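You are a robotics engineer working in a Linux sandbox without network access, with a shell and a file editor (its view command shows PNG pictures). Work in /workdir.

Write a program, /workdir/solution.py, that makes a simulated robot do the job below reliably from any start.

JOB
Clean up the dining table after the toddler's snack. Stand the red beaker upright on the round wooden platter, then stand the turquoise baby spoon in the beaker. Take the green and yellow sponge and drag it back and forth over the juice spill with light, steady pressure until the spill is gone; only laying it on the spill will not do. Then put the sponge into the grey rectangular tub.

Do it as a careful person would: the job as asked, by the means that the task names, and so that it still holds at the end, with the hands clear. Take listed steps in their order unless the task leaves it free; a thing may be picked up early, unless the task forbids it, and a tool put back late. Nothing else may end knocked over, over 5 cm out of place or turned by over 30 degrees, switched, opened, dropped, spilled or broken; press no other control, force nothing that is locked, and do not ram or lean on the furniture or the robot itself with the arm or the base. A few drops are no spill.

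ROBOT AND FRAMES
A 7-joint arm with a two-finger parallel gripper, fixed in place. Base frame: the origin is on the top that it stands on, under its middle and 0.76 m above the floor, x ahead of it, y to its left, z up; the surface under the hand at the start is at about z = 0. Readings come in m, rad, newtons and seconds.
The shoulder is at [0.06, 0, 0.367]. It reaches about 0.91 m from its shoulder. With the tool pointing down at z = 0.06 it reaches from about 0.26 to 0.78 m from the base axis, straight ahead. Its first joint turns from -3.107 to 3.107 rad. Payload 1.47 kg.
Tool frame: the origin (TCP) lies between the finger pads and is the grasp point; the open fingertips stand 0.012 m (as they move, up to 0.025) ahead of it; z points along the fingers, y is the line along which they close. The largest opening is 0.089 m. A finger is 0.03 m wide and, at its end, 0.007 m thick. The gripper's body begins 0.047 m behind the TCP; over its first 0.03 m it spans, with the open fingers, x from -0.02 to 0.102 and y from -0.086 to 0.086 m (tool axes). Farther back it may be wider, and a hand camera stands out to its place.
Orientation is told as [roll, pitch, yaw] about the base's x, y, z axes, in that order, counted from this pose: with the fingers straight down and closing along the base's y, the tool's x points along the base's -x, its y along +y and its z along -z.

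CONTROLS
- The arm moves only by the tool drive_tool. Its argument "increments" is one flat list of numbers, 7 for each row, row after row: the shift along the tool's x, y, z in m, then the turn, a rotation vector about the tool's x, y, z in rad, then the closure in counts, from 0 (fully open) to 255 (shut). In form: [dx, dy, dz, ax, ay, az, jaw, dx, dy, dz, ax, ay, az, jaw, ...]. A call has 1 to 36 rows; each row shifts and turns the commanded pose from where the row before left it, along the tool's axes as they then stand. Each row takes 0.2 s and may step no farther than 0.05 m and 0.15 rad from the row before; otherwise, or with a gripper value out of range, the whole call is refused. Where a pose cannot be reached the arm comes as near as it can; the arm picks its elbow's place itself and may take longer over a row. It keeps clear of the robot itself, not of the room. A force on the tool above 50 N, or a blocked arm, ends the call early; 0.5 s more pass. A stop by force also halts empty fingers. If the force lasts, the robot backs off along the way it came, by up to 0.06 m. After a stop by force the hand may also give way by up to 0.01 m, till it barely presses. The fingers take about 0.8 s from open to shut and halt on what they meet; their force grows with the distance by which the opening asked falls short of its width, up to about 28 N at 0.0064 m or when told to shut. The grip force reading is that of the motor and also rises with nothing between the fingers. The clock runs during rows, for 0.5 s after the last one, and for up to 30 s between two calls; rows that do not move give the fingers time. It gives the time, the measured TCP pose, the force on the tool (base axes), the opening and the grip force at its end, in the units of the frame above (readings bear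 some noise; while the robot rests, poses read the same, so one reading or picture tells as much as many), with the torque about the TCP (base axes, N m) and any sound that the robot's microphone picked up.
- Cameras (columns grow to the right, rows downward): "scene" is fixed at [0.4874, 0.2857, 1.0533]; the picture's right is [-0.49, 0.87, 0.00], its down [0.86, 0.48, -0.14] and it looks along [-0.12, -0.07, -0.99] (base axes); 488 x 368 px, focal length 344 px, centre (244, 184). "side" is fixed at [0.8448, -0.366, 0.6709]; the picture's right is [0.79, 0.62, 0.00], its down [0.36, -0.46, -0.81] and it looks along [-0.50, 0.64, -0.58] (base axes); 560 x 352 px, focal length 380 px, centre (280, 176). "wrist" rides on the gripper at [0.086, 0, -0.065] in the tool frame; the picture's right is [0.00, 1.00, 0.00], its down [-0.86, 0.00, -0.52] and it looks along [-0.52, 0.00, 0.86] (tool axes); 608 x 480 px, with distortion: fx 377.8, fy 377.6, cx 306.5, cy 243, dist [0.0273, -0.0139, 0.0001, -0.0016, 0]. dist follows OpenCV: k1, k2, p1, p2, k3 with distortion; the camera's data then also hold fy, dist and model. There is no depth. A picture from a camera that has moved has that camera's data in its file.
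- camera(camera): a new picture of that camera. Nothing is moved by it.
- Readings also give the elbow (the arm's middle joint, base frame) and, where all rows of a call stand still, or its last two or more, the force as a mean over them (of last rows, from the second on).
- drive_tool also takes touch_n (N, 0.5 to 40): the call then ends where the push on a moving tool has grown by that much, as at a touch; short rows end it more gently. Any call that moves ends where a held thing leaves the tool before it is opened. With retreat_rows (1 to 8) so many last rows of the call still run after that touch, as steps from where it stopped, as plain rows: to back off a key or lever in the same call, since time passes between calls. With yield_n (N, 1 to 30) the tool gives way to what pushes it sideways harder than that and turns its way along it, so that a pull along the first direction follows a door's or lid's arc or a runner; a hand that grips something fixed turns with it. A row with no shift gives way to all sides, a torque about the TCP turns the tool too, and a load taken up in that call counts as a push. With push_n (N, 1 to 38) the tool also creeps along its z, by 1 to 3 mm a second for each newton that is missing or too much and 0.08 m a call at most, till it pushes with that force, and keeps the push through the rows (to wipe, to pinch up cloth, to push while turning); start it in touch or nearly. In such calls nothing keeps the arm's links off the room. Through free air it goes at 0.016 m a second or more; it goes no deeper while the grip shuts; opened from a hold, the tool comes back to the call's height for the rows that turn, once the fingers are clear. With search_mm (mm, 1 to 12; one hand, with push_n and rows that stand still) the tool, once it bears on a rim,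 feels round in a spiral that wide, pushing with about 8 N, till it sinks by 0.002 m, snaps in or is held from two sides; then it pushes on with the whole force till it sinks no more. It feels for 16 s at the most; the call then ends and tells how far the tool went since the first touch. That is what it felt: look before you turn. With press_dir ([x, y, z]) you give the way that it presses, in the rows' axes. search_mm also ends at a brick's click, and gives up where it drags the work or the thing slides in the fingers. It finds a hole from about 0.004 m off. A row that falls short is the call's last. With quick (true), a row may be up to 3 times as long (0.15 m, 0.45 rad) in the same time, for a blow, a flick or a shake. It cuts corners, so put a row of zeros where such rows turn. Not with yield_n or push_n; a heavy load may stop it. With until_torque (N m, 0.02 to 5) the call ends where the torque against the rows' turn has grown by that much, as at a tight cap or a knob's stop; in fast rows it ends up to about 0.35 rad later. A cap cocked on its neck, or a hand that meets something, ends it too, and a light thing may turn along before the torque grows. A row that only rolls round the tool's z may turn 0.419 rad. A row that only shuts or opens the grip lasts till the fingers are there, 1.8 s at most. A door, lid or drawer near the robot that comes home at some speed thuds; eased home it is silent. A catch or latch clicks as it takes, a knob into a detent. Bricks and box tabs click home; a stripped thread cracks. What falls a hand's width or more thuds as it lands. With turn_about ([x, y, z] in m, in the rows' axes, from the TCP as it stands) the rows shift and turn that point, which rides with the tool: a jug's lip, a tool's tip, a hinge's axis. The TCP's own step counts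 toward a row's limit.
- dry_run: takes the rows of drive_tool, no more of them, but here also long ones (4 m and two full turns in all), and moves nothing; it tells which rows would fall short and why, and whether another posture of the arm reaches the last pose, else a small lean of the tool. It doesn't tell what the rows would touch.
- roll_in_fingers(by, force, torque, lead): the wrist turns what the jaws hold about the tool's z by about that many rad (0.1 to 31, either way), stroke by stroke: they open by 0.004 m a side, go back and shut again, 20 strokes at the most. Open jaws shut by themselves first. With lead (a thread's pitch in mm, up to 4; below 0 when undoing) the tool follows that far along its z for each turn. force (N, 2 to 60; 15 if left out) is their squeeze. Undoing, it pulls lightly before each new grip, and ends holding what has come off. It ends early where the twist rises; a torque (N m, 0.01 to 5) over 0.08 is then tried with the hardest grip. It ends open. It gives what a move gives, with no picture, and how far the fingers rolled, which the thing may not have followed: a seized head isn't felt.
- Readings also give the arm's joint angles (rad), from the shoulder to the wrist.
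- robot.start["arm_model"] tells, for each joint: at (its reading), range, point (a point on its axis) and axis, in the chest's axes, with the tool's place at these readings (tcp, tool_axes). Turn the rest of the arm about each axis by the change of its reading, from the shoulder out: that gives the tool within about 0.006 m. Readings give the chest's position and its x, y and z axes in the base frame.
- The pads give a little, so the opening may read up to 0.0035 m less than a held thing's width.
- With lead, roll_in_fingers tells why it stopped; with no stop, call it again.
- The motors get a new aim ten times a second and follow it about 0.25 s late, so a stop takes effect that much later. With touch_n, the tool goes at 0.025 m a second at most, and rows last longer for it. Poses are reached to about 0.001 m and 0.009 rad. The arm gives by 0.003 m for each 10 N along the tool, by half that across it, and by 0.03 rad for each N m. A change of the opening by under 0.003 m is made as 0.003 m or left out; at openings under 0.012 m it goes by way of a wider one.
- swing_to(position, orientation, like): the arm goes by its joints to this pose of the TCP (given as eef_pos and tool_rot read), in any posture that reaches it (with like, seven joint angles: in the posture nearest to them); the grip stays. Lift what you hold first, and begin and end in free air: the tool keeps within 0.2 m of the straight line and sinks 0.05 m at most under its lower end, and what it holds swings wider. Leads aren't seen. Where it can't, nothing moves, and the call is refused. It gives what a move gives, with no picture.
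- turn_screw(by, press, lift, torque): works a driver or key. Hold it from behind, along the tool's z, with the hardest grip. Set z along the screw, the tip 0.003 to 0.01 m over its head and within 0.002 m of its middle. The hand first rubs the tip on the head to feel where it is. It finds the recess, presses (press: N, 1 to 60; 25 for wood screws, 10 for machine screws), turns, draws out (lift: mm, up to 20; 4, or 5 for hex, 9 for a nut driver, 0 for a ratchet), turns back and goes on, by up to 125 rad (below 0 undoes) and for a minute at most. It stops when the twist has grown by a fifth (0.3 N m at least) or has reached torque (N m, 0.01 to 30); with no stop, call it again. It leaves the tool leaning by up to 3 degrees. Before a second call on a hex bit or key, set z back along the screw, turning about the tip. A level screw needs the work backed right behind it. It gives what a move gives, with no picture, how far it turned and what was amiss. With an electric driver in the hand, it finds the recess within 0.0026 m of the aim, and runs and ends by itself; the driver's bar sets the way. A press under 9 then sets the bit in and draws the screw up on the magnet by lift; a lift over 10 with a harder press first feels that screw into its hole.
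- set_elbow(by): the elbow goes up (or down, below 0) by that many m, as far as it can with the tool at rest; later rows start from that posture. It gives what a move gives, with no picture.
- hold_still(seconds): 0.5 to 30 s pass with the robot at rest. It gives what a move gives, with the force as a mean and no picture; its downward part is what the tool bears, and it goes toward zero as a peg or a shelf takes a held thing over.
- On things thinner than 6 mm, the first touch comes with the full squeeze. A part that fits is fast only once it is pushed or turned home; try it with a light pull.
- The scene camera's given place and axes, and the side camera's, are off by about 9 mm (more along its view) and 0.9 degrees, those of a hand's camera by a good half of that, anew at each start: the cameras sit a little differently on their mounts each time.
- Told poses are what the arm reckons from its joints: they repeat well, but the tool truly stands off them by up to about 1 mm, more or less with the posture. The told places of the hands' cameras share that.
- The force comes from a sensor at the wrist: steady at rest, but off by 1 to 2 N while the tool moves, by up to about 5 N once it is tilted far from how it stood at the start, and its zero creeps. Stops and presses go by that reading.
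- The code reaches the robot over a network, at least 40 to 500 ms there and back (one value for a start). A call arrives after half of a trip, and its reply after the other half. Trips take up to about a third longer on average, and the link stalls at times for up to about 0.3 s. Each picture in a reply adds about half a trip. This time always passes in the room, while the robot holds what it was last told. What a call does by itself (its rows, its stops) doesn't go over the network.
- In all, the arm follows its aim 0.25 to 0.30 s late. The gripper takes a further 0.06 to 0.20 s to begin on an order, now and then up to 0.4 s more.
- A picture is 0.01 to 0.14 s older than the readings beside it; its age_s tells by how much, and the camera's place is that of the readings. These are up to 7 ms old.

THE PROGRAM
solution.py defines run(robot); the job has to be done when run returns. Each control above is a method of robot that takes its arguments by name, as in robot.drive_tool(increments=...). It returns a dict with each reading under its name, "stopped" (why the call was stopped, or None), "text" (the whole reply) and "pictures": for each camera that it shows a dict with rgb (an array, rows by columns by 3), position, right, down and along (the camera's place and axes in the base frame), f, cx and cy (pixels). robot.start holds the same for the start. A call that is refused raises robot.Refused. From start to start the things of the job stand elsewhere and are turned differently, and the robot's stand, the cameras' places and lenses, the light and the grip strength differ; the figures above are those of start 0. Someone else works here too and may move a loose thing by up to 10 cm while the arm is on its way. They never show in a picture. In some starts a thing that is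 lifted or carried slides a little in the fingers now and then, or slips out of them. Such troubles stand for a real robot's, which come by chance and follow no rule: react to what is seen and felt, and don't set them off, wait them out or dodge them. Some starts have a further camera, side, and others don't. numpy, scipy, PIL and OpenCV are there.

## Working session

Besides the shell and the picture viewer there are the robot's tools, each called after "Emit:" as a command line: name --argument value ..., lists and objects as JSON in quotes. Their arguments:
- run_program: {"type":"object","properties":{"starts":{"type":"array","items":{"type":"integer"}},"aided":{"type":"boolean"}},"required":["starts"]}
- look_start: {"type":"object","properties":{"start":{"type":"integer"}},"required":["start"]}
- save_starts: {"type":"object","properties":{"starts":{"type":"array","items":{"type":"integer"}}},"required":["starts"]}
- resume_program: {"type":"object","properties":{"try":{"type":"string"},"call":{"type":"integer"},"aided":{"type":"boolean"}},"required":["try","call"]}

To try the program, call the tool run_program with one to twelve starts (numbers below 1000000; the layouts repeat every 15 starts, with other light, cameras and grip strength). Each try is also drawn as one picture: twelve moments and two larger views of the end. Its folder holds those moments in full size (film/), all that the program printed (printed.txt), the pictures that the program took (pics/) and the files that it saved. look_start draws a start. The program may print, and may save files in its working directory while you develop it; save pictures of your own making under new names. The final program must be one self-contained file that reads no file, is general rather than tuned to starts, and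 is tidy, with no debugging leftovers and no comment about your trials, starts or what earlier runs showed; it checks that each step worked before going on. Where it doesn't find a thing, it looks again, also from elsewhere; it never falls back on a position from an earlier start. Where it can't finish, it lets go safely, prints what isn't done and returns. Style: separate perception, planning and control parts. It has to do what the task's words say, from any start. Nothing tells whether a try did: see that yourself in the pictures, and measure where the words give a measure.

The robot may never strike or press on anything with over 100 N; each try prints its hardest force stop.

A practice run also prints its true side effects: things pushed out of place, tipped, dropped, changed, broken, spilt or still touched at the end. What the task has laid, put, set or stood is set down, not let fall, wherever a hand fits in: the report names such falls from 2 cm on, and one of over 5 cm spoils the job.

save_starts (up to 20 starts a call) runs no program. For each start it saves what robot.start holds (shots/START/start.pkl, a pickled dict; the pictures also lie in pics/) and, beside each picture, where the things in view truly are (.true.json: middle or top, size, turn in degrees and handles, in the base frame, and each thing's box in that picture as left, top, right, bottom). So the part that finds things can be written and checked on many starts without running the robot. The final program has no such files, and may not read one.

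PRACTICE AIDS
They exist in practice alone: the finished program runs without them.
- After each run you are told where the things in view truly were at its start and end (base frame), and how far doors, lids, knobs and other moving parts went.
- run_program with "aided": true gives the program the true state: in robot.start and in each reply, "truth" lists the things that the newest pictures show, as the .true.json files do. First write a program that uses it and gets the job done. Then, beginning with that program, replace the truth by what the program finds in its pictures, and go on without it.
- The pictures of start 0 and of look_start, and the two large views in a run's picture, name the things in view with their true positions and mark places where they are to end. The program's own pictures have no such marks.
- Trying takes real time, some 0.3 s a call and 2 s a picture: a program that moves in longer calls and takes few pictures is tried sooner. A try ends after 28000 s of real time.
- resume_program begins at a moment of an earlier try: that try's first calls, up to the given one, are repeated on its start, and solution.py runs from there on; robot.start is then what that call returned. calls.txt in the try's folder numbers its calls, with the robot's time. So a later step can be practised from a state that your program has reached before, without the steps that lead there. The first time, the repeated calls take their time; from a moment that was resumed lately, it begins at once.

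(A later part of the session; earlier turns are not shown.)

```bash
cd /workdir && cat parts/20_find.py
```

```text
# ======================================================================================
# Perception: things
# ======================================================================================

DIRECTIONS = ring(1.0, 0.0, 48)[:, :2]


def red_mask(view):
    red, yellow, _ = view.tones
    return (red > 0.35) & (red - yellow > 0.25)


def turquoise_mask(view):
    red, yellow, _ = view.tones
    return (red < -0.2) & (yellow < -0.42 * red) & (yellow > 0.3 * red)


def sponge_mask(view):
    red, yellow, _ = view.tones
    return (yellow > 0.12) & (yellow - red > 0.36) & (yellow > -0.42 * red) & (red < 0.25 * yellow)


def amber_mask(view, strength=0.42):
    red, yellow, _ = view.tones
    return (red + yellow > strength) & (red > 0.35 * yellow) & (red < 1.4 * yellow)


def rounded_rectangle(length, width, corner, z):
    centres = lattice(*[(corner - side / 2, side / 2 - corner) for side in (length, width)], [0.0])
    return (centres[:, None] + ring(corner, z, 12)).reshape(-1, 3)


@dataclass(eq=False)
class Kind:
    """What a thing looks like, and the ways in which it can rest on a level surface."""
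    name: str
    hull: np.ndarray
    mask: object
    rests: dict

    def resting(self, rest, x, y, heading, floor=0.0):
        rotation = turn(UP * heading) @ turn(self.rests[rest])
        return Pose(np.array([x, y, floor - (self.hull @ rotation[2]).min()]), rotation)

    @cached_property
    def faces(self):
        return np.unique(ConvexHull(self.hull).equations.round(6), axis=0)


FLAT = {"flat": np.zeros(3)}
BEAKER_TAPER = np.arctan((BEAKER_RIM_RADIUS - BEAKER_FOOT_RADIUS) / BEAKER_HEIGHT)
BEAKER = Kind("beaker",
              np.vstack([ring(BEAKER_FOOT_RADIUS, -BEAKER_HEIGHT / 2),
                         ring(BEAKER_RIM_RADIUS, BEAKER_HEIGHT / 2)]),
              red_mask, {**FLAT, "on its side": np.array([0.0, np.pi / 2 - BEAKER_TAPER, 0.0])})
PLATTER = Kind("platter",
               np.vstack([ring(0.08, -PLATTER_HEIGHT / 2, 48),
                          ring(PLATTER_RADIUS, PLATTER_HEIGHT / 2, 48)]),
               amber_mask, FLAT)
SPOON_TIP = np.array([SPOON_LENGTH / 2, 0.0, 0.0])
SPOON = Kind("spoon",
             np.vstack([lattice([0.0], (-0.0066, 0.0066), (-0.003, 0.002)) - SPOON_TIP,
                        ring(1.0, 0.001) * [0.023, 0.0134, 1.0] - [0.023, 0.0, 0.0] + SPOON_TIP]),
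             turquoise_mask, FLAT)
SPONGE = Kind("sponge",
              np.vstack([rounded_rectangle(*SPONGE_SIZE[:2], 0.0075, side * SPONGE_SIZE[2] / 2)
                         for side in (-1, 1)]),
              sponge_mask, {**FLAT, "on its side": np.array([np.pi / 2, 0.0, 0.0]),
                            "on its end": np.array([0.0, np.pi / 2, 0.0])})
TUB_RIM = rounded_rectangle(*TUB_SIZE[:2], 0.008, TUB_SIZE[2] / 2)
TUB = Kind("tub", np.vstack([TUB_RIM, TUB_RIM * [0.92, 0.88, -1.0]]), None, FLAT)


@dataclass
class Sighting:
    """A thing at a pose; the score tells how well that fits the picture, from 0 to 1."""
    kind: Kind
    pose: Pose
    rest: str = "flat"
    score: float = 1.0
    misfit: np.ndarray = None

    @property
    def position(self):
        return self.pose.position

    @property
    def points(self):
        return self.pose.apply(self.kind.hull)

    @property
    def floor(self):
        return float(self.points[:, 2].min())

    @property
    def heading(self):
        return azimuth_of(self.pose.rotation @ turn(self.kind.rests[self.rest])[0])

    def placed(self, frame):
        """The same thing, with its pose taken as told in that frame."""
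        return replace(self, pose=frame @ self.pose)

    def distances(self, points):
        """How far these points lie outside the thing, at the least."""
        faces = self.kind.faces
        return (self.pose.inverse().apply(points) @ faces[:, :3].T + faces[:, 3]).max(axis=-1)

    def offset(self, other):
        """How far another sighting of the same thing stands out of this one."""
        return float(self.distances(other.points).max())


class Silhouette:
    """A patch of colour, told by how far it extends in each direction of the picture."""

    def __init__(self, view, pixels, allowance=0.0):
        self.view, self.pixels = view, pixels
        self.extent = (pixels @ DIRECTIONS.T).max(axis=0) + 0.5 + allowance

    @cached_property
    def clear(self):
        return self.view.clear_area()

    def hidden(self, points):
        """The directions in which the outline of this shape can't be seen."""
        pixels = self.view.project(points)
        return sample_pixels(self.clear, pixels[(pixels @ DIRECTIONS.T).argmax(axis=0)]) < 0.5

    def misfit(self, points, hidden):
        excess = (self.view.project(points) @ DIRECTIONS.T).max(axis=0) - self.extent
        return np.where(hidden, np.minimum(excess, 0.0), excess)

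    def overlap(self, points):
        """How well patch and shape cover each other, from 0 to 1."""
        whole = self.view.outline(points)
        seen = np.zeros(whole.shape, np.uint8)
        seen = cv2.fillConvexPoly(seen, cv2.convexHull(self.pixels), 1) > 0
        either = ((whole | seen) & self.clear).sum()
        return float((whole & seen & self.clear).sum() / max(either, 1))

    def fit(self, hull, pose_of, guess, spread):
        """The pose, of those that `pose_of` gives, in which the hull has this outline."""
        guess, spread = np.array(guess, float), np.array(spread, float)

        def misfit(values, hidden):
            return np.r_[self.misfit(pose_of(values).apply(hull), hidden) / 1.5,
                         (values - guess) / spread]

        values = guess
        for loss in ("soft_l1", "cauchy"):
            result = least_squares(misfit, values, args=(self.hidden(pose_of(values).apply(hull)),),
                                   x_scale=spread, loss=loss, max_nfev=25, ftol=1e-3)
            values = result.x
        return pose_of(values), result.cost


def opened(mask, size):
    kernel = cv2.getStructuringElement(cv2.MORPH_ELLIPSE, (size, size))
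    return cv2.morphologyEx(mask.astype(np.uint8), cv2.MORPH_OPEN, kernel)


def silhouettes(view, mask):
    """The mask's patches, largest first."""
    mask = cv2.morphologyEx(mask.astype(np.uint8), cv2.MORPH_CLOSE, np.ones((3, 3), np.uint8))
    contours, _ = cv2.findContours(mask, cv2.RETR_EXTERNAL, cv2.CHAIN_APPROX_NONE)
    contours = sorted(contours, key=cv2.contourArea, reverse=True)
    return [Silhouette(view, contour[:, 0]) for contour in contours[:12]
            if cv2.contourArea(contour) >= 12]


def patches_of(kind, view):
    """The patches of a thing's colour, without the specks of the cloth's pattern."""
    size = 5 if kind is PLATTER else 1 if kind is SPOON and view.tool is None else 3
    return silhouettes(view, opened(kind.mask(view), size))


def patch_at(sighting, view):
    """All of the thing's colour that reaches into its expected outline, or None."""
    region = grown(view.outline(sighting.points), 10)
    parts = [patch.pixels for patch in patches_of(sighting.kind, view)
             if cv2.contourArea(patch.pixels) > 80 and sample_pixels(region, patch.pixels).any()]
    return Silhouette(view, np.vstack(parts)) if parts else None


def within_reach(point):
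    return 0.1 < plan_distance(point, ARM_AXIS) < 0.97


def find_coloured(kind, view, floor_at=lambda point: 0.0):
    """Everything in the view that looks like this kind of thing, best first."""
    length = np.ptp(kind.hull, axis=0).max()
    found = []
    for patch in patches_of(kind, view):
        spots = view.cast(patch.pixels, np.ptp(kind.hull[:, 2]) / 2)
        (x, y), sides, degrees = cv2.minAreaRect(spots[:, :2].astype(np.float32))
        if not (0.4 * length < max(sides) < 2.2 * length and within_reach((x, y))):
            continue
        along = np.radians(degrees) + (np.pi / 2 if sides[1] > sides[0] else 0.0)
        floor, fits = floor_at((x, y)), []
        for rest in kind.rests:
            is_round = rest == "flat" and kind in (BEAKER, PLATTER)
            turns = (0.0,) if is_round else (0.0, np.pi / 2 if kind is SPONGE else np.pi)
            for heading in along + np.array(turns):
                pose, cost = patch.fit(kind.hull, lambda values: kind.resting(rest, *values, floor),
                                       [x, y, heading], [0.1, 0.1, 2.0])
                fits.append((cost if rest == "flat" else 1.3 * cost + 4.0, rest, pose))
        _, rest, pose = min(fits, key=lambda fit: fit[0])
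        points = pose.apply(kind.hull)
        score = patch.overlap(points) * min(1.0, 1.3 - patch.hidden(points).mean())
        if kind is SPONGE and np.mean(view.tones[0][view.outline(points)] < -0.25) < 0.3:
            score *= 0.75
        found.append(Sighting(kind, pose, rest, score))
    return sorted(found, key=lambda sighting: -sighting.score)


def follow(sighting, view):
    """The thing as this view shows it, if it still rests about where it was, else None."""
    if sighting.kind is TUB:
        seen = fit_tub(sighting.pose, view)
        return seen if seen.score > 0.5 else None
    patch = patch_at(sighting, view)
    if patch is None:
        return None

    def moved(values):
        return Pose(sighting.position + [*values[:2], 0.0],
                    turn(UP * values[2]) @ sighting.pose.rotation)

    pose, _ = patch.fit(sighting.kind.hull, moved, np.zeros(3), [0.01, 0.01, 0.2])
    score = patch.overlap(pose.apply(sighting.kind.hull))
    return replace(sighting, pose=pose, score=score) if score > 0.6 else None


def follow_in_hand(held, view):
    """The held thing's pose in the tool frame as the hand camera shows it, or None.

    Only a change of the outline since the last look counts, so that a squeezed or
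    imperfectly known shape isn't taken for a slide.
    """
    patch = patch_at(held.placed(view.tool), view)
    if patch is None:
        return None
    pads = Pose(pad_centre(view.width), np.eye(3))

    def slid(values):
        slide = Pose(np.array([values[0], 0.0, values[1]]), turn([0.0, values[2], 0.0]))
        return view.tool @ pads @ slide @ pads.inverse() @ held.pose

    pose = slid(np.zeros(3))
    if held.misfit is not None:
        mended = Silhouette(view, patch.pixels, held.misfit)
        pose, _ = mended.fit(held.kind.hull, slid, np.zeros(3), [0.004, 0.004, 0.1])
    points = pose.apply(held.kind.hull)
    seen = replace(held, pose=view.tool.inverse() @ pose, score=patch.overlap(points),
                   misfit=patch.misfit(points, patch.hidden(points)))
    return seen if seen.score > 0.5 and seen.distances(pads.position) < 0.02 else None


def tub_likeness(view):
    """About 1 on the tub's dull greenish grey, and below 0 on the pale pinkish cloth."""
    red, yellow, light = (cv2.GaussianBlur(tone, (0, 0), 1.0) for tone in view.tones)
    likeness = np.clip((yellow - red) / 0.07, -1.0, 1.0) + np.clip(0.55 - light, -0.4, 0.2)
    return np.where(np.hypot(red, yellow) < 0.16, likeness, -0.5).astype(np.float32)


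def fit_tub(pose, view):
    """Moves the tub's outline from this pose to where it parts grey from cloth best."""
    likeness, clear = tub_likeness(view), view.clear_area().astype(np.float32)
    per_metre = view.focal[0] / np.linalg.norm(pose.apply(TUB_RIM[0]) - view.pose.position)

    def contrasts(values, band):
        corners = view.project(TUB.resting("flat", *values).apply(TUB.hull))
        corners = cv2.convexHull(corners.astype(np.float32))[:, 0].astype(float)
        corners = np.vstack([corners, corners[:1]])
        run = np.r_[0.0, np.cumsum(np.linalg.norm(np.diff(corners, axis=0), axis=1))]
        steps = np.linspace(0.0, run[-1], 241)
        edge = np.c_[np.interp(steps, run, corners[:, 0]), np.interp(steps, run, corners[:, 1])]
        outward = np.gradient(edge, steps, axis=0)[:, ::-1] * [1.0, -1.0]
        across = np.linspace(0.15, 1.0, 4)[:, None, None] * max(band * per_metre, 2.0) * outward
        sides = np.array([edge - across, edge + across])
        inside, outside = sample_pixels(likeness, sides).mean(axis=1)
        return (inside - outside)[sample_pixels(clear, sides).min(axis=(0, 1)) > 0.9]

    values = np.array([*pose.position[:2], pose.heading])
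    for band in (0.015, 0.004):
        simplex = values + np.vstack([np.zeros(3), np.diag([1.0, 1.0, 12.0])]) * band / 2
        values = minimize(lambda v: -contrasts(v, band).sum(), values, method="Nelder-Mead",
                          options={"initial_simplex": simplex, "xatol": 3e-4, "fatol": 1.0}).x
    edge = contrasts(values, 0.006)
    score = float(np.mean(edge > 0.3)) if len(edge) > 40 else 0.0
    return Sighting(TUB, TUB.resting("flat", *values), score=score)


def find_tubs(view):
    """Dark grey rectangles of the tub's size with cloth on all four sides, best first."""
    centre, half = (view.aim, 0.3) if view.tool is not None else (ARM_AXIS, 1.08)
    grid = Grid(at_height(centre, TUB_SIZE[2]), half, 0.005)
    clear = view.clear_area()
    likeness = tub_likeness(view) * clear
    maps = [view.redraw(image, grid) for image in (likeness * (view.tones[2] < 0.7), likeness)]
    x, y = np.moveaxis(Grid(np.zeros(3), 0.14, grid.step).points[..., :2], 2, 0)
    headings, scores = np.radians(np.arange(0, 180, 10)), []

    def mean_over(image, region):
        return cv2.filter2D(image, -1, (region / region.sum()).astype(np.float32))

    for heading in headings:
        along, across = (x * a[0] + y * a[1] for a in (level(heading), level(heading + np.pi / 2)))
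        between = np.abs(along) < TUB_SIZE[0] / 2, np.abs(across) < TUB_SIZE[1] / 2
        strips = [(np.abs(side * axis - size / 2 - 0.025) < 0.015) & span for side in (-1, 1)
                  for axis, size, span in zip((along, across), TUB_SIZE, between[::-1])]
        around = np.max([mean_over(maps[1], strip) for strip in strips], axis=0)
        scores.append(mean_over(maps[0], between[0] & between[1]) - np.maximum(around, -0.2))
    best = np.max(scores, axis=0)
    peaks = np.argwhere((best == ndimage.maximum_filter(best, 21)) & (best > 0.3))
    found = []
    for row, column in sorted(peaks, key=lambda peak: -best[tuple(peak)])[:3]:
        heading = headings[np.argmax([score[row, column] for score in scores])]
        seen = fit_tub(TUB.resting("flat", *grid.point(column, row)[:2], heading), view)
        seen.score *= min(1.0, 0.4 + best[row, column])
        found += [seen] * within_reach(seen.position)
    return sorted(found, key=lambda sighting: -sighting.score)


def find(kind, view, floor_at):
    if kind is TUB:
        return find_tubs(view)
    return find_coloured(kind, view) if kind is PLATTER else find_coloured(kind, view, floor_at)


@dataclass
class Spill:
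    """The wet spots of the table, each with the strength of its amber tint."""
    spots: np.ndarray
    tints: np.ndarray

    @property
    def position(self):
        return self.spots.mean(axis=0)


def find_spill(view, near, radius, things):
    """The amber film on the cloth around this spot, apart from the things, or None."""
    mask = amber_mask(view, 0.34) & view.clear_area()
    for thing in things:
        mask &= ~grown(view.outline(thing.points), 4 if view.tool is None else 12)
    grid = Grid(at_height(near, 0.0), radius + 0.06, 0.002)
    tint = view.redraw(view.tones[0] + view.tones[1], grid)
    wet = view.redraw(mask, grid) > 0.5
    labels, count = ndimage.label(opened(ndimage.binary_closing(wet, iterations=2), 9))
    candidates = []
    for label in range(1, count + 1):
        core = labels == label
        cells = ndimage.binary_dilation(core, iterations=8, mask=wet)
        spill, area = Spill(grid.points[cells], tint[cells]), cells.sum() * grid.step ** 2
        distance = plan_distance(spill.position, near)
        if 0.0006 < area < 0.02 and distance < radius and 0.42 < np.median(tint[core]) < 1.1:
            candidates.append((distance, spill))
    return min(candidates, key=lambda pair: pair[0])[1] if candidates else None


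def left_of_spill(spill, view):
    """The spill's spots that are still wet, or None if the view doesn't show it whole."""
    if np.mean(view.sample(view.clear_area(), spill.spots) > 0.9) < 0.98:
        return None
    red, yellow, light = view.tones
    amber = (red + yellow) * (amber_mask(view, 0.0) & (light > 0.3))
    tints = view.sample(cv2.medianBlur(amber, 5), spill.spots)
    return spill.spots[tints > np.maximum(0.16, spill.tints - 0.45)]


def spoon_stands_in(beaker, view):
    """Whether a turquoise handle rises out of the beaker's mouth, leaning on its rim."""
    foot = beaker.position - UP * BEAKER_HEIGHT / 2
    mask = turquoise_mask(view)
    mouth = view.outline(foot + ring(BEAKER_RIM_RADIUS, BEAKER_HEIGHT))
    handles = [foot + ring(BEAKER_RIM_RADIUS - 0.005 + slope * rise, BEAKER_HEIGHT + rise, 120)
               for slope in (0.0, 0.2, 0.4, 0.6) for rise in np.linspace(-0.015, 0.035, 11)]
    cover = view.sample(grown(mask, 1), np.array(handles)).reshape(4, 11, -1).mean(axis=1)
    room = view.outline(np.vstack([beaker.points, foot + ring(0.085, 0.135)]))
    nearby = view.outline(foot + ring(0.15, BEAKER_HEIGHT))
    return bool(cover.max() > 0.85 and (mask & mouth).any()
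                and (mask & room).sum() > 0.85 * (mask & nearby).sum())


def sponge_lies_in(tub, view):
    """Whether the sponge shows through the tub's mouth, and none of it beside it."""
    mask = opened(sponge_mask(view), 3) > 0
    mouth = view.outline(tub.pose.apply(TUB_RIM))
    beside = view.outline(tub.pose.apply(TUB_RIM * [1.5, 1.8, 1.0])) & ~grown(mouth, 3)
    return bool(mask[mouth].mean() > 0.06 and mask[beside].sum() < 0.1 * mask[mouth].sum())
```

```bash
cd /workdir && cat parts/30_plan.py
```

```text
# ======================================================================================
# Planning
# ======================================================================================

SHOULDER = ARM_AXIS + 0.367 * UP
WRIST_LENGTH, WRIST_OFFSET = 0.247, 0.076
HAND_CAMERA = np.array([0.086, 0.0, -0.065])
ROBOT_BODY = [Sighting(Kind("robot", hull, None, FLAT), Pose(np.zeros(3), np.eye(3))) for hull in (
    lattice((-0.14, 0.14), (-0.12, 0.22), (0.07, 0.102)),
    np.vstack([ring(0.09, 0.1, 12), ring(0.09, 0.45, 12)]) + ARM_AXIS,
    np.vstack([ring(0.04, 0.1, 12), ring(0.04, 0.6, 12)]) + [-0.1, 0.18, 0.0])]
EMPTY_CRUISE, LOADED_CRUISE = 0.165, 0.04


class Table:
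    """What is known of the table: where the things and the spill were last seen."""

    def __init__(self):
        self.things = {}
        self.spill = None
        self.area = lattice((0.06, 0.3), (-0.1, 0.1))

    def note(self, sighting):
        """Records a thing; where the job's things stand, the arm has room to work."""
        self.things[sighting.kind] = sighting
        points = np.vstack([self.area, sighting.points[:, :2]])
        self.area = points[ConvexHull(points).vertices]
        return sighting

    @property
    def middle(self):
        moments = cv2.moments(self.area.astype(np.float32))
        centre = np.array([moments["m10"], moments["m01"], 0.0]) / moments["m00"]
        return ARM_AXIS + level(bearing_of(centre)) * max(plan_distance(centre, ARM_AXIS), 0.4)

    def overhang(self, points):
        """How far these points stand out over parts of the room that are not known."""
        sides = ConvexHull(self.area).equations
        return float((np.atleast_2d(points)[:, :2] @ sides[:, :2].T + sides[:, 2]).max())

    def floor_at(self, point):
        platter = self.things.get(PLATTER)
        distance = plan_distance(point, platter.position) if platter else np.inf
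        return float(np.interp(distance, (0.08, PLATTER_RADIUS), (PLATTER_FLOOR, PLATTER_HEIGHT),
                               right=0.0))

    def clearance(self, points, apart_from=()):
        """The least distance from these points to the robot's body and to the things."""
        others = [thing for kind, thing in self.things.items() if kind not in apart_from]
        return min(float(thing.distances(points).min()) for thing in ROBOT_BODY + others)

    def search_spots(self):
        spots = self.middle + np.vstack([np.zeros(3), ring(0.2, 0.0, 5)])
        return [spot for spot in spots
                if plan_distance(spot, ARM_AXIS) > 0.2 and self.overhang(spot) < 0.1]

    def free_spot(self):
        """A dry, roomy spot of the table within easy reach."""
        def room(spot):
            wet = plan_distance(spot, self.spill.position) - 0.05 if self.spill else np.inf
            space = min(self.clearance(spot + lattice([0.0], [0.0], (0.02, 0.08))), wet, 0.11)
            cramped = ramp(plan_distance(spot, ARM_AXIS), 0.35, 0.2)
            return space - 0.05 * cramped - max(self.overhang(spot) + 0.1, 0.0)

        steps = np.linspace(-0.2, 0.2, 17)
        spots = self.middle + lattice(steps, steps, [0.0])
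        return max(spots, key=lambda spot: room(spot) - 0.02 * plan_distance(spot, spots.mean(0)))


@cache
def hand_points(width):
    """Points on the fingers, the gripper, its camera and the wrist, in the tool frame."""
    tip = finger_reach(width)
    depths = np.linspace(tip, -0.06, 8)
    bulges = np.interp(-depths, [-tip, 0.01 - tip, 0.018, 0.06], [0.007, 0.013, 0.018, 0.042])
    fingers = [lattice((-FINGER_HALF_WIDTH, FINGER_HALF_WIDTH), (y, -y), [z])
               for z, bulge in zip(depths, bulges) for y in (width / 2, width / 2 + bulge)]
    palm = lattice((-0.022, 0.022), np.linspace(-0.05, 0.05, 5), (-0.047, -0.08))
    camera = lattice((0.078, 0.113), (-0.014, 0.014), (-0.057, -0.092))
    plug = lattice([-0.055], (-0.02, 0.02), (-0.075, -0.1, -0.12))
    wrist = [ring(0.05, z, 10) for z in np.arange(-0.12, -0.33, -0.04)]
    return np.vstack([*fingers, palm, camera, plug, *wrist])


def attitude(pose):
    """The hand's twist about its own axis and its lean, both counted from the arm's bearing."""
    bearing, axis = bearing_of(pose.position), np.cross(-UP, pose.rotation[:, 2])
    size = np.linalg.norm(axis)
    lean = axis / max(size, 1e-9) * np.arctan2(size, -pose.rotation[2, 2])
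    twist = wrap(azimuth_of(turn(-lean) @ pose.rotation[:, 0]) - bearing)
    return twist, turn(-UP * bearing) @ lean


def strain(pose):
    """0 for a pose that is easy for the arm, about 1 at the end of its reach or of a joint."""
    outward = pose.apply([0.0, 0.0, -WRIST_LENGTH]) - SHOULDER
    across = outward - pose.rotation[:, 2] * (outward @ pose.rotation[:, 2])
    wrist = outward - WRIST_OFFSET * across / np.linalg.norm(across)
    return (ramp(np.linalg.norm(wrist), 0.615, 0.65) ** 2 + ramp(np.hypot(*wrist[:2]), 0.2, 0.1) ** 2
            + ramp(abs(attitude(pose)[0]), 2.3, 3.0) ** 2)


@dataclass
class Plan:
    """Poses of the tool to go through in turn, and a cost for how little they are liked."""
    poses: list
    cost: float = 0.0

    def following(self, before, after):
        """The same plan for a thing that was seen anew."""
        change = after.pose @ before.pose.inverse()
        return Plan([change @ pose for pose in self.poses], self.cost)


class Planner:
    """Ranks plans and lays out routes for the hand as it stands, with what it holds."""

    def __init__(self, table, pose, twist, width, held):
        self.table, self.pose, self.held = table, pose, held
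        self.twist = twist + wrap(attitude(pose)[0] - twist)
        self.hand = hand_points(round(width, 3))
        self.body = np.vstack([self.hand, held.points]) if held else self.hand

    def rank(self, plans, touching=()):
        """The plans that keep clear of everything, best first.

        Only the fingers and what they hold may meet the kinds named in `touching`.
        """
        behind = self.hand[:, 2] < -0.03
        front, back = np.vstack([self.hand[~behind], self.body[len(self.hand):]]), self.hand[behind]
        rated = []
        for plan in plans:
            fingers, rest = (np.vstack([pose.apply(part) for pose in plan.poses])
                             for part in (front, back))
            gap = min(self.table.clearance(fingers, touching), self.table.clearance(rest),
                      rest[:, 2].min())
            if gap > 0.002:
                cost = (plan.cost + max(strain(pose) for pose in plan.poses)
                        + ramp(gap, 0.025, 0.0) ** 2 + ramp(self.table.overhang(rest), 0.0, 0.15) ** 2
                        + 0.03 * abs(attitude(plan.poses[0])[0] - self.twist))
                rated.append(Plan(plan.poses, cost))
        return sorted(rated, key=lambda plan: plan.cost)

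    def route(self, goal):
        """Up, across at a height that clears everything, round the robot's base, and down."""
        start = self.pose
        lean, (last_twist, last_lean) = attitude(start)[1], attitude(goal)
        nearest = min(0.33, *(plan_distance(end.position, ARM_AXIS) for end in (start, goal)))
        way = []
        for share in np.linspace(0.0, 1.0, 2 + int(start.gap(goal)[0] / 0.06)
                                 + int(abs(last_twist - self.twist) / 0.7)):
            point = start.towards(goal, share).position
            bearing = bearing_of(point)
            spot = ARM_AXIS + level(bearing) * max(plan_distance(point, ARM_AXIS), nearest)
            leaning = turn(turn(UP * bearing) @ (lean + share * (last_lean - lean)))
            heading = bearing + self.twist + share * (last_twist - self.twist)
            way.append(Pose(at_height(spot, point[2]), leaning @ hand_rotation(heading)))
        lowest = [pose.apply(self.body)[:, 2].min() for pose in way]
        for height in np.arange(LOADED_CRUISE if self.held else EMPTY_CRUISE, 0.22, 0.015):
            raised = [pose.shifted(UP * max(height - low, 0.0)) for pose, low in zip(way, lowest)]
            between = [a.towards(b, share) for a, b in itertools.pairwise(raised)
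                       for share in (0.17, 0.5, 0.83)]
            if self.table.clearance(np.vstack([pose.apply(self.body) for pose in between])) > 0.014:
                break
        return raised + [goal]


HEADINGS = np.radians(np.arange(0, 360, 15))
MIDDLE_GRIP, END_GRIP = (0.0, 0.25), (-0.028, 0.85)  # on the sponge: place along it, and slant


def look_pose(target, twist, pitch, distance, slant=0.41, aside=0.0):
    """The pose from which the hand camera sees the target at these angles off the fingers."""
    sight = turn([aside, -slant, 0.0]) @ UP
    rotation = hand_rotation(bearing_of(target) + twist, pitch)
    return pose_with(HAND_CAMERA + distance * sight, target, rotation)


def calibration_poses(middle):
    """Overlapping looks at the cloth, turned and shifted against each other."""
    outward, sideways = level(bearing_of(middle)), level(bearing_of(middle) + np.pi / 2)
    return [look_pose(middle + out * outward + side * sideways, twist, pitch, distance)
            for out, side, twist, pitch, distance in (
                (0.0, 0.05, -0.7, 0.1, 0.34), (0.06, 0.04, 0.0, 0.3, 0.36),
                (0.04, -0.05, 0.0, 0.2, 0.33), (0.0, -0.04, 0.7, 0.1, 0.34),
                (-0.03, 0.0, 0.0, 0.0, 0.27))]


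def look_plans(points, distance, view, held):
    """Looks from above that show these points past the fingers, as they stand in `view`."""
    if held:
        view.cover(held.points)
    target, clear = points.mean(axis=0), view.clear_area(0.008)
    sights = [(0.41, 0.0)] + [(0.17, 0.0), (0.3, 0.36), (0.3, -0.36)] * bool(held)
    for twist, pitch, (slant, aside) in itertools.product(
            np.linspace(-2.4, 2.4, 13), (0.0, 0.2, 0.4, 0.6, 0.8), sights):
        pose = look_pose(target, twist, pitch, distance, slant, aside)
        unseen = 1.0 - view.sample(clear, (view.tool @ pose.inverse()).apply(points)).mean()
        yield Plan([pose], 2.0 * unseen + 0.7 * abs(pitch - slant))


def pick_plan(grasp, back, cost=0.0):
    """Hover, grasp, lift off and come away again."""
    hover = grasp.shifted(back)
    return Plan([hover, grasp, grasp.shifted(0.012 * UP + 0.1 * back), hover], cost)


def beaker_grasps(beaker):
    """From above, just under the rim; a fallen one slanted so that it can be stood up."""
    if beaker.rest == "flat":
        point = beaker.pose.apply([0.0, 0.0, BEAKER_HEIGHT / 2 - 0.016])
        return [pick_plan(Pose(point, hand_rotation(heading, pitch)), 0.05 * UP, abs(pitch))
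                for heading, pitch in lattice(HEADINGS, (0.0, 0.3, -0.3))]
    heading = azimuth_of(-beaker.pose.rotation[:, 2])
    point = beaker.pose.apply([0.0, 0.0, BEAKER_HEIGHT / 2 - 0.022])
    return [pick_plan(pose_with([0.0, 0.0, 0.005], point, hand_rotation(heading + skew, pitch)),
                      0.075 * UP, abs(skew) + abs(pitch - 0.95))
            for skew, pitch in lattice((0.0, -0.15, 0.15), (0.85, 0.95, 1.05))]


def spoon_grasps(spoon):
    """By the handle, slanted towards the bowl, with the fingers' corners on the surface."""
    corner = [-FINGER_HALF_WIDTH, 0.0, finger_reach(0.014)]
    for along, skew, pitch in lattice((-0.048, -0.035), (0.0, -0.15, 0.15), (0.62, 0.5, 0.8, 0.95)):
        point = at_height(spoon.pose.apply([along, 0.0, 0.0]), spoon.floor)
        grasp = pose_with(corner, point, hand_rotation(spoon.heading + skew, pitch))
        yield pick_plan(grasp, 0.045 * UP, 20 * (along + 0.048) + 3 * abs(skew) + abs(pitch - 0.62))


def sponge_grasps(sponge, best_along, best_pitch):
    """Across its width, as near to the wanted place and slant as the room allows."""
    half_length = np.ptp(sponge.points @ level(sponge.heading)) / 2
    pads = pad_centre(0.05)
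    corners = lattice((-FINGER_HALF_WIDTH, FINGER_HALF_WIDTH), (-0.04, 0.04), [pads[2] + 0.008])
    tips_height = max(sponge.floor + 0.005, sponge.points[:, 2].max() - 0.03)
    for flip, along, pitch, (roll, skew) in itertools.product(
            (0.0, np.pi), (0.0, -0.014, -0.028, 0.014, 0.028), (-0.25, 0.0, 0.25, 0.55, 0.85),
            ((0.0, 0.0), (0.2, 0.0), (-0.2, 0.0), (0.0, 0.25), (0.0, -0.25))):
        if abs(along) > half_length - 0.015:
            continue
        forward = level(sponge.heading + flip)
        rotation = turn(roll * forward) @ hand_rotation(azimuth_of(forward) + skew, pitch)
        grasp = pose_with(pads, sponge.position + along * forward, rotation)
        grasp = grasp.shifted(UP * (tips_height - grasp.apply(corners)[:, 2].min()))
        cost = (15 * abs(along - best_along) + 0.6 * abs(pitch - best_pitch)
                + 2.5 * abs(roll) + 1.5 * abs(skew))
        yield pick_plan(grasp, 0.045 * rotation[:, 2] / rotation[2, 2], cost)


def gripping_width(thing):
    """The opening to ask for: firm on the spoon, moderate on the beaker, squeezing the sponge."""
    if thing.kind is SPONGE:
        return 0.72 * np.ptp(thing.points @ level(thing.heading + np.pi / 2))
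    return 0.059 if thing.kind is BEAKER else 0.0


def squared_up(held):
    """A thing's pose in the tool frame once the closing fingers have centred and aligned it."""
    rotation = held.pose.rotation
    if held.kind is not BEAKER or held.rest != "flat":
        across = rotation @ turn(held.kind.rests[held.rest])[1]
        rotation = turn(np.cross(across, [0.0, np.sign(across[1]), 0.0])) @ rotation
    pads = np.array([0.0, 0.0, 0.015])
    pose = pose_with(held.pose.inverse().apply(pads), pads, rotation)
    return replace(held, pose=Pose(pose.position * [1.0, 0.0, 1.0], rotation))


def set_down_plans(held, spot, rest):
    """Hover and touch-down poses that leave the held thing resting on the spot."""
    for heading in HEADINGS:
        pose = held.kind.resting(rest, *spot[:2], heading, spot[2]) @ held.pose.inverse()
        yield Plan([pose.shifted(LOADED_CRUISE * UP), pose], 0.3 * (1.0 + pose.rotation[2, 2]))


def put_aside_plans(held, spot):
    """Like set_down_plans, but so that there is room to take the thing by its end next."""
    for plan in set_down_plans(held, spot, held.rest):
        heading = plan.poses[1].heading
        end = spot + END_GRIP[0] * level(heading) + SPONGE_SIZE[2] / 2 * UP
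        regrasp = pose_with(pad_centre(0.05), end, hand_rotation(heading, END_GRIP[1]))
        yield Plan([*plan.poses, regrasp, regrasp @ Pose(-0.07 * UP, np.eye(3))], plan.cost)


def spoon_insertions(held, beaker):
    """Hover and end poses that stand the spoon on its bowl, leaning a little."""
    foot = at_height(beaker.position, beaker.floor + BEAKER_FLOOR)
    for heading, lean in lattice(HEADINGS, (0.3, 0.4)):
        rotation = turn(UP * heading) @ turn([0.0, np.pi / 2 - lean, 0.0])
        tip = foot + 0.03 * lean * level(heading)
        pose = pose_with(SPOON_TIP, tip, rotation) @ held.pose.inverse()
        yield Plan([pose.shifted((BEAKER_HEIGHT + 0.02) * UP), pose], 3.0 * (lean - 0.3))


def wiping_plans(held, spots):
    """Hover, then the turning points of strokes to and fro that cover the spots."""
    pads = pad_centre(0.05)
    for heading in HEADINGS:
        flat = SPONGE.resting(held.rest, 0.0, 0.0, heading) @ held.pose.inverse()
        along, across = level(heading), level(heading + np.pi / 2)
        ends = (spots @ along).min(), (spots @ along).max()
        ends = np.mean(ends) + np.array([-1, 1, -1]) * max(np.ptp(ends) / 2, 0.03)
        left, right = (spots @ across).min(), (spots @ across).max()
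        count = 1 + int((right - left) / 0.028)
        lanes = left + (right - left) * (np.arange(count) + 0.5) / count
        strokes = [flat.shifted(end * along + lane * across - at_height(flat.apply(pads), 0.0))
                   for lane in lanes for end in ends]
        yield Plan([strokes[0].shifted(LOADED_CRUISE * UP), *strokes], 0.02 * count)


def tub_plans(held, tub):
    """Hover and release poses: the sponge lengthwise, as deep as the opened fingers fit."""
    outward, across = level(bearing_of(tub.position)), level(tub.heading + np.pi / 2)
    body = np.vstack([hand_points(RELEASE_OPENING), held.points])
    room = TUB_SIZE[:2] / 2 - TUB_WALL - 0.003
    for flip, lean, pitch, shift in lattice((0.0, np.pi), np.linspace(0.0, 0.52, 5),
                                            (-0.15, 0.0, 0.2), (0.0, -0.005, 0.005)):
        rotation = turn(lean * np.cross(outward, UP)) @ hand_rotation(tub.heading + flip, pitch)
        askew = wrap(2 * (azimuth_of(across) - azimuth_of(rotation[:, 1]))) / 2
        pose = pose_with(held.position, at_height(tub.position + shift * across, 0.0),
                         turn(UP * askew) @ rotation)
        points = pose.apply(body)
        inside = (np.abs(tub.pose.inverse().apply(points)[:, :2]) < room).all(axis=1)
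        lowest = np.where(inside, TUB_WALL + 0.002, TUB_SIZE[2] + 0.003)
        pose = pose.shifted((lowest - points[:, 2]).max() * UP)
        sponge = held.placed(pose)
        tight = ramp(np.abs((sponge.points - tub.position) @ across).max(), 0.036, 0.046)
        yield Plan([pose.shifted((TUB_SIZE[2] + 0.025 - sponge.floor) * UP), pose],
                   15.0 * sponge.position[2] + 0.3 * lean + 0.3 * tight)
```

```bash
cd /workdir && cat parts/40_control.py parts/50_job.py
```

```text
# ======================================================================================
# Control
# ======================================================================================

FAST, CARRYING, SLOW, CREEPING = 0.04, 0.025, 0.005, 0.002
MOST_ROWS = 36


class Trouble(Exception):
    """Something went wrong that a new attempt may mend."""


def tool_pose(readings):
    rotation = Rotation.from_euler("xyz", readings["tool_rot"]).as_matrix()
    return Pose(np.array(readings["eef_pos"], float), rotation @ FINGERS_DOWN)


class Arm:
    """Drives the robot and keeps its last readings."""

    def __init__(self, robot):
        self.robot, self.readings = robot, robot.start
        self.jaw = 0
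        self.mount = np.zeros(6)

    @property
    def pose(self):
        return tool_pose(self.readings)

    @property
    def width(self):
        return float(self.readings["width"])

    @property
    def grips_something(self):
        return self.readings["finger_force"] > 1.0 and self.width > 0.004

    @property
    def joints(self):
        return list(self.readings["joint angles"])

    def _rows(self, poses, step, swing):
        rows, here = [], self.pose
        for goal in poses:
            distance, angle = here.gap(goal)
            count = int(np.ceil(max(distance / step, angle / swing, 1e-6)))
            way = [here.towards(goal, share) for share in np.linspace(0.0, 1.0, count + 1)]
            steps = [a.inverse() @ b for a, b in itertools.pairwise(way)]
            rows += [[*move.position, *turn_vector(move.rotation), self.jaw] for move in steps]
            here = goal
        return np.array(rows)

    def _drive(self, rows, **options):
        for first in range(0, len(rows), MOST_ROWS):
            increments = np.ravel(rows[first:first + MOST_ROWS]).tolist()
            self.readings = self.robot.drive_tool(increments=increments, **options)
            if self.readings["stopped"] or any(key.startswith("out of") for key in self.readings):
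                return False
        return True

    def can_reach(self, poses):
        rows = self._rows(poses, 1.0, 1.5)[:MOST_ROWS]
        return "would fall short" not in self.robot.dry_run(increments=rows.ravel().tolist())["text"]

    def move(self, poses, step=FAST, **options):
        """Goes through the poses on straight lines; tells whether it got to the end."""
        return self._drive(self._rows(poses, step, min(0.14, 4 * step)), **options)

    def feel(self, goal, force=3.0, step=SLOW):
        """Moves until the hand touches something; tells how far it then is from the goal."""
        self.move([goal], step, touch_n=force)
        return self.pose.gap(goal)[0]

    def wipe(self, poses, force):
        """Goes through the poses at the present height, pressing down steadily."""
        pose = self.pose
        way = [Pose(at_height(goal.position, pose.position[2]), pose.rotation) for goal in poses]
        return self.move(way, 0.01, push_n=force, press_dir=(-pose.rotation[2]).tolist())

    def set_opening(self, width):
        jaw = int(round(np.clip(255 * (1 - width / FULL_OPENING), 0, 255)))
        if jaw != self.jaw:
            self.jaw = jaw
            self._drive([[0.0] * 6 + [jaw]] * 2)

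    def rest(self, seconds):
        self.readings = self.robot.hold_still(seconds=seconds)

    def unwind(self):
        """Brings the elbow back into the arm's plane, ending with the tool where it is."""
        pose, joints = self.pose, self.joints
        like = [bearing_of(pose.position), 0.0, 0.0, joints[3], 0.0, abs(joints[5]), -attitude(pose)[0]]
        self.readings = self.robot.swing_to(position=self.readings["eef_pos"],
                                            orientation=self.readings["tool_rot"],
                                            like=[float(angle) for angle in like])

    def look(self):
        picture = self.robot.camera(camera="wrist")["pictures"]["wrist"]
        return View(picture, self.mount, self.pose, self.width)

    def viewfinder(self, width):
        """The hand camera's geometry at this opening, without taking a new picture."""
        start = self.robot.start
        return View(start["pictures"]["wrist"], self.mount, tool_pose(start), width)

    def fixed_views(self, fresh=True):
        pictures = self.robot.start["pictures"]
        for name in sorted(set(pictures) - {"wrist"}):
            yield View((self.robot.camera(camera=name)["pictures"] if fresh else pictures)[name])


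# ======================================================================================
# The job
# ======================================================================================

ATTEMPTS = 7
WIPING_FORCE = 4.0


class Handler:
    """Finds, takes, carries and sets down things, by perception, planning and control."""

    def __init__(self, robot):
        self.arm, self.table = Arm(robot), Table()
        self.held = None
        self.view = None

    # ---- moving ----

    @property
    def planner(self):
        return Planner(self.table, self.arm.pose, -self.arm.joints[6], self.arm.width, self.held)

    def move(self, poses, step=CARRYING):
        arrived = self.arm.move(poses, step)
        self.check_grip()
        if not arrived:
            raise Trouble("the arm was stopped on its way")

    def travel(self, goal):
        self.move(self.planner.route(goal), CARRYING if self.held else FAST)

    def start_best(self, plans, touching=()):
        """Goes to the first pose of the best plan that the arm can follow, and returns it."""
        planner = self.planner
        for plan in planner.rank(plans, touching)[:20]:
            if self.arm.can_reach(planner.route(plan.poses[0]) + plan.poses[1:]):
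                self.travel(plan.poses[0])
                return plan
        self.go_to_middle()
        raise Trouble("there is no clear way for the hand")

    def go_to_middle(self):
        middle = self.table.middle
        self.travel(Pose(at_height(middle, 0.3), hand_rotation(bearing_of(middle))))
        if abs(self.arm.joints[2]) > 0.5:
            self.arm.unwind()

    # ---- looking ----

    def check_grip(self):
        if self.held and not self.arm.grips_something:
            kind, spot = self.held.kind, self.arm.pose.apply(self.held.position)
            self.table.things[kind] = Sighting(kind, kind.resting("flat", *spot[:2], 0.0))
            self.held = None
            self.arm.rest(1.0)
            raise Trouble(f"the {kind.name} slipped out of the fingers")

    def look(self):
        self.view = self.arm.look()
        if self.held:
            self.view.cover(self.held.points)
        return self.view

    def look_at_hand(self):
        """Looks how the held thing sits in the fingers; tells how far it has slid."""
        self.check_grip()
        self.view, before = self.arm.look(), self.held
        seen = follow_in_hand(before, self.view)
        if seen is None:
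            self.put_aside()
            raise Trouble(f"the {before.kind.name} sat badly in the fingers")
        self.held = seen
        self.view.cover(seen.points)
        return before.offset(seen)

    def look_at(self, points, distance=0.28):
        finder = self.arm.viewfinder(self.arm.width if self.held else FULL_OPENING)
        self.start_best(look_plans(points, distance, finder, self.held))
        if self.held:
            self.look_at_hand()
            return self.view
        self.arm.set_opening(FULL_OPENING)
        return self.look()

    def candidates(self, kind, views):
        found = [seen for view in views for seen in find(kind, view, self.table.floor_at)
                 if seen.score > 0.4 and self.table.overhang(seen.position) < 0.3]
        return sorted(found, key=lambda seen: max(self.table.overhang(seen.position), 0) - seen.score)

    def guesses(self, kind):
        """Where to look for a thing: where it was, where a fixed camera shows it, all over."""
        if kind in self.table.things:
            yield self.table.things[kind]
        yield from self.candidates(kind, self.arm.fixed_views())[:2]
        for spot in self.table.search_spots():
            yield Sighting(kind, kind.resting("flat", *spot[:2], 0.0))
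        yield from self.candidates(kind, self.arm.fixed_views())[:1]

    def locate(self, kind):
        """Finds a thing and measures its pose from near by."""
        distance = {PLATTER: 0.38, TUB: 0.26}.get(kind, 0.28)
        for guess in self.guesses(kind):
            for _ in range(2):
                found = self.candidates(kind, [self.look_at(guess.points, distance)])
                if not found:
                    break
                if found[0].score > 0.75 and plan_distance(found[0].position, guess.position) < 0.06:
                    return self.table.note(found[0])
                guess = found[0]
        raise Trouble(f"the {kind.name} is nowhere to be seen")

    def locate_spill(self):
        things = list(self.table.things.values())
        rough = (find_spill(view, self.table.middle, 0.45, things) for view in self.arm.fixed_views())
        for spot in itertools.chain((spill.position for spill in rough if spill),
                                    self.table.search_spots()):
            for _ in range(2):
                spill = find_spill(self.look_at(spot + ring(0.07, 0.0)), spot, 0.2, things)
                if spill is None:
                    break
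                if plan_distance(spill.position, spot) < 0.04:
                    return spill
                spot = spill.position
        raise Trouble("the spill is nowhere to be seen")

    def confirm(self, thing, view, tolerance, way_out=None):
        """The thing as the view shows it, if it is still in its place; else leaves by `way_out`."""
        seen = follow(thing, view)
        if seen is None or thing.offset(seen) > tolerance:
            self.back_out(way_out, f"the {thing.kind.name} is not where it was")
        return seen

    # ---- handling ----

    def back_out(self, pose, reason):
        if pose:
            self.move([pose])
        raise Trouble(reason)

    def pick(self, kind, grasps):
        """Finds a thing, takes it and lifts it, unless it is in the hand already."""
        if self.held:
            return
        if abs(self.arm.joints[2]) > 1.2:
            self.go_to_middle()
        thing = self.locate(kind)
        self.arm.set_opening(0.034 if kind is SPOON else FULL_OPENING)
        plan = self.start_best(grasps(thing), (kind, PLATTER) if thing.floor > 0.002 else (kind,))
        seen = self.table.note(self.confirm(thing, self.look(), 0.015))
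        hover, grasp, *way_out = plan.following(thing, seen).poses
        if self.arm.pose.gap(hover)[0] > 0.003:
            self.move([hover])
        above = grasp.shifted(0.008 * UP) if kind is SPOON else grasp
        if self.arm.feel(above) > (0.02 if kind is SPOON else 0.006):
            self.back_out(hover, f"the fingers met something on their way to the {kind.name}")
        seen = self.confirm(seen, self.look(), 0.006, hover)
        if kind is SPOON:
            self.arm.feel(grasp.shifted(-0.012 * UP), 2.0, CREEPING)
            self.move([self.arm.pose.shifted(0.0005 * UP)])
        self.grip(seen, hover)
        self.move(way_out, 0.012)

    def grip(self, thing, hover):
        opening = self.arm.width
        self.arm.set_opening(gripping_width(thing))
        held = follow_in_hand(squared_up(thing.placed(self.arm.pose.inverse())), self.look())
        if held is None or held.score < 0.7 or not self.arm.grips_something:
            self.arm.set_opening(opening)
            self.back_out(hover, f"the fingers missed the {thing.kind.name}")
        self.held = held
        del self.table.things[thing.kind]

    def carry(self, plans, touching=()):
        """Like start_best, but plans anew until the held thing has come along without sliding."""
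        for _ in range(4):
            plan = self.start_best(plans(self.held), touching)
            if self.look_at_hand() < 0.006:
                return plan.poses
        raise Trouble(f"the {self.held.kind.name} keeps sliding in the fingers")

    def lower(self, hover, goal, beyond=0.025):
        """Lowers the held thing until it touches, which has to be about at the goal."""
        if self.arm.feel(goal.shifted(0.01 * UP)) > 0.006:
            self.check_grip()
            self.back_out(hover, f"the {self.held.kind.name} met something on its way down")
        self.arm.feel(goal.shifted(-beyond * UP), 2.0, CREEPING)
        self.check_grip()

    def let_go(self, opening, back):
        self.table.things[self.held.kind] = self.held.placed(self.arm.pose)
        self.held = None
        self.arm.set_opening(opening)
        self.move([self.arm.pose.shifted(back)], 0.015)

    def put_aside(self):
        """Sets the held thing down by touch on a free spot of the table."""
        goal = self.start_best(put_aside_plans(self.held, self.table.free_spot())).poses[1]
        self.arm.feel(goal.shifted(-0.03 * UP), 2.0, 1.5 * CREEPING)
        self.let_go(FULL_OPENING, 0.06 * UP)


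class Job(Handler):
    """The steps of the job; each checks its result and may be tried again."""

    def survey_table(self):
        views = list(self.arm.fixed_views(fresh=self.view is not None))
        for kind in (PLATTER, BEAKER, SPOON, SPONGE):
            found = [seen for view in views for seen in find_coloured(kind, view) if seen.score > 0.65]
            if found:
                self.table.note(max(found, key=lambda seen: seen.score))
        for tub in self.candidates(TUB, views)[:1]:
            self.table.note(tub)
        self.go_to_middle()
        looks = []
        for pose in calibration_poses(self.table.middle):
            self.travel(pose)
            self.arm.rest(0.5)
            looks.append(self.look())
        mount = calibrate_hand_camera(looks)
        if mount is None:
            raise Trouble("the hand camera's pictures of the cloth don't agree")
        self.arm.mount = mount

    def stand_beaker_on_platter(self):
        platter = self.locate(PLATTER)
        self.pick(BEAKER, beaker_grasps)
        spot = at_height(platter.position, PLATTER_FLOOR)
        hover, goal = self.carry(lambda held: set_down_plans(held, spot, "flat"), (PLATTER,))
        self.confirm(platter, self.view, 0.02)
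        self.lower(hover, goal)
        self.confirm(platter, self.look(), 0.03, hover)
        self.let_go(FULL_OPENING, 0.06 * UP)
        beaker = self.locate(BEAKER)
        platter = self.table.note(self.confirm(platter, self.view, 0.03))
        if beaker.rest != "flat" or plan_distance(beaker.position, platter.position) > 0.05:
            raise Trouble("the beaker doesn't stand in the middle of the platter")

    def spoon_is_in_beaker(self):
        spoon, beaker = self.table.things.get(SPOON), self.table.things[BEAKER]
        return (spoon is not None and plan_distance(spoon.position, beaker.position) < 0.12
                and spoon_stands_in(self.locate(BEAKER), self.view))

    def stand_spoon_in_beaker(self):
        if self.spoon_is_in_beaker():
            return
        self.pick(SPOON, spoon_grasps)
        beaker = self.locate(BEAKER)
        hover, goal = self.carry(lambda held: spoon_insertions(held, beaker), (BEAKER, PLATTER))
        self.lower(hover, goal, 0.012)
        self.confirm(beaker, self.look(), 0.015, hover)
        self.let_go(0.04, -0.07 * self.arm.pose.rotation[:, 2])
        if not self.spoon_is_in_beaker():
            raise Trouble("the spoon doesn't stand in the beaker")

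    def wet_spots(self):
        spill = self.table.spill
        for distance in (0.3, 0.38):
            spots = left_of_spill(spill, self.look_at(spill.spots[::7], distance))
            if spots is not None:
                return spots
        raise Trouble("the place of the spill can't be seen whole")

    def wipe_up_spill(self):
        if self.table.spill is None:
            self.locate(TUB)
            self.table.spill = self.locate_spill()
        self.pick(SPONGE, lambda sponge: sponge_grasps(sponge, *MIDDLE_GRIP))
        spots = self.table.spill.spots
        for _ in range(4):
            hover, *strokes = self.carry(lambda held: wiping_plans(held, spots))
            self.lower(hover, strokes[0])
            self.arm.wipe(strokes, WIPING_FORCE)
            self.move([self.arm.pose.shifted(LOADED_CRUISE * UP)])
            spots = self.wet_spots()
            if len(spots) < 4:
                return
        raise Trouble("some juice is left")

    def put_sponge_in_tub(self):
        """Takes the sponge anew by its end, so that it reaches down to where no hand fits."""
        if self.held:
            self.put_aside()
        tub = self.locate(TUB)
        if sponge_lies_in(tub, self.view):
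            return
        self.pick(SPONGE, lambda sponge: sponge_grasps(sponge, *END_GRIP))
        hover, goal = self.carry(lambda held: tub_plans(held, tub), (TUB,))
        self.confirm(tub, self.view, 0.008)
        gap = self.arm.feel(goal, 2.0)
        self.check_grip()
        if gap > 0.015:
            self.back_out(hover, "the sponge met something on its way into the tub")
        self.confirm(tub, self.look(), 0.015, hover)
        self.let_go(RELEASE_OPENING, 0.07 * UP)
        if not sponge_lies_in(self.locate(TUB), self.view):
            raise Trouble("the sponge doesn't lie in the tub")

    def withdraw_hand(self):
        if self.held:
            self.put_aside()
        self.go_to_middle()

    def attempt(self, step, attempts=ATTEMPTS):
        for _ in range(attempts):
            try:
                step()
                return True
            except (Trouble, self.arm.robot.Refused) as trouble:
                print(f"{step.__name__.replace('_', ' ')}: {trouble}")
        return False

    def do(self):
        steps = [self.survey_table, self.stand_beaker_on_platter, self.stand_spoon_in_beaker,
                 self.wipe_up_spill, self.put_sponge_in_tub]
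        undone = list(itertools.dropwhile(self.attempt, steps))
        self.attempt(self.withdraw_hand, 3)
        names = ", ".join(step.__name__.replace("_", " ") for step in undone)
        print(f"Not done: {names}." if undone else "The job is done.")


def run(robot):
    Job(robot).do()
```

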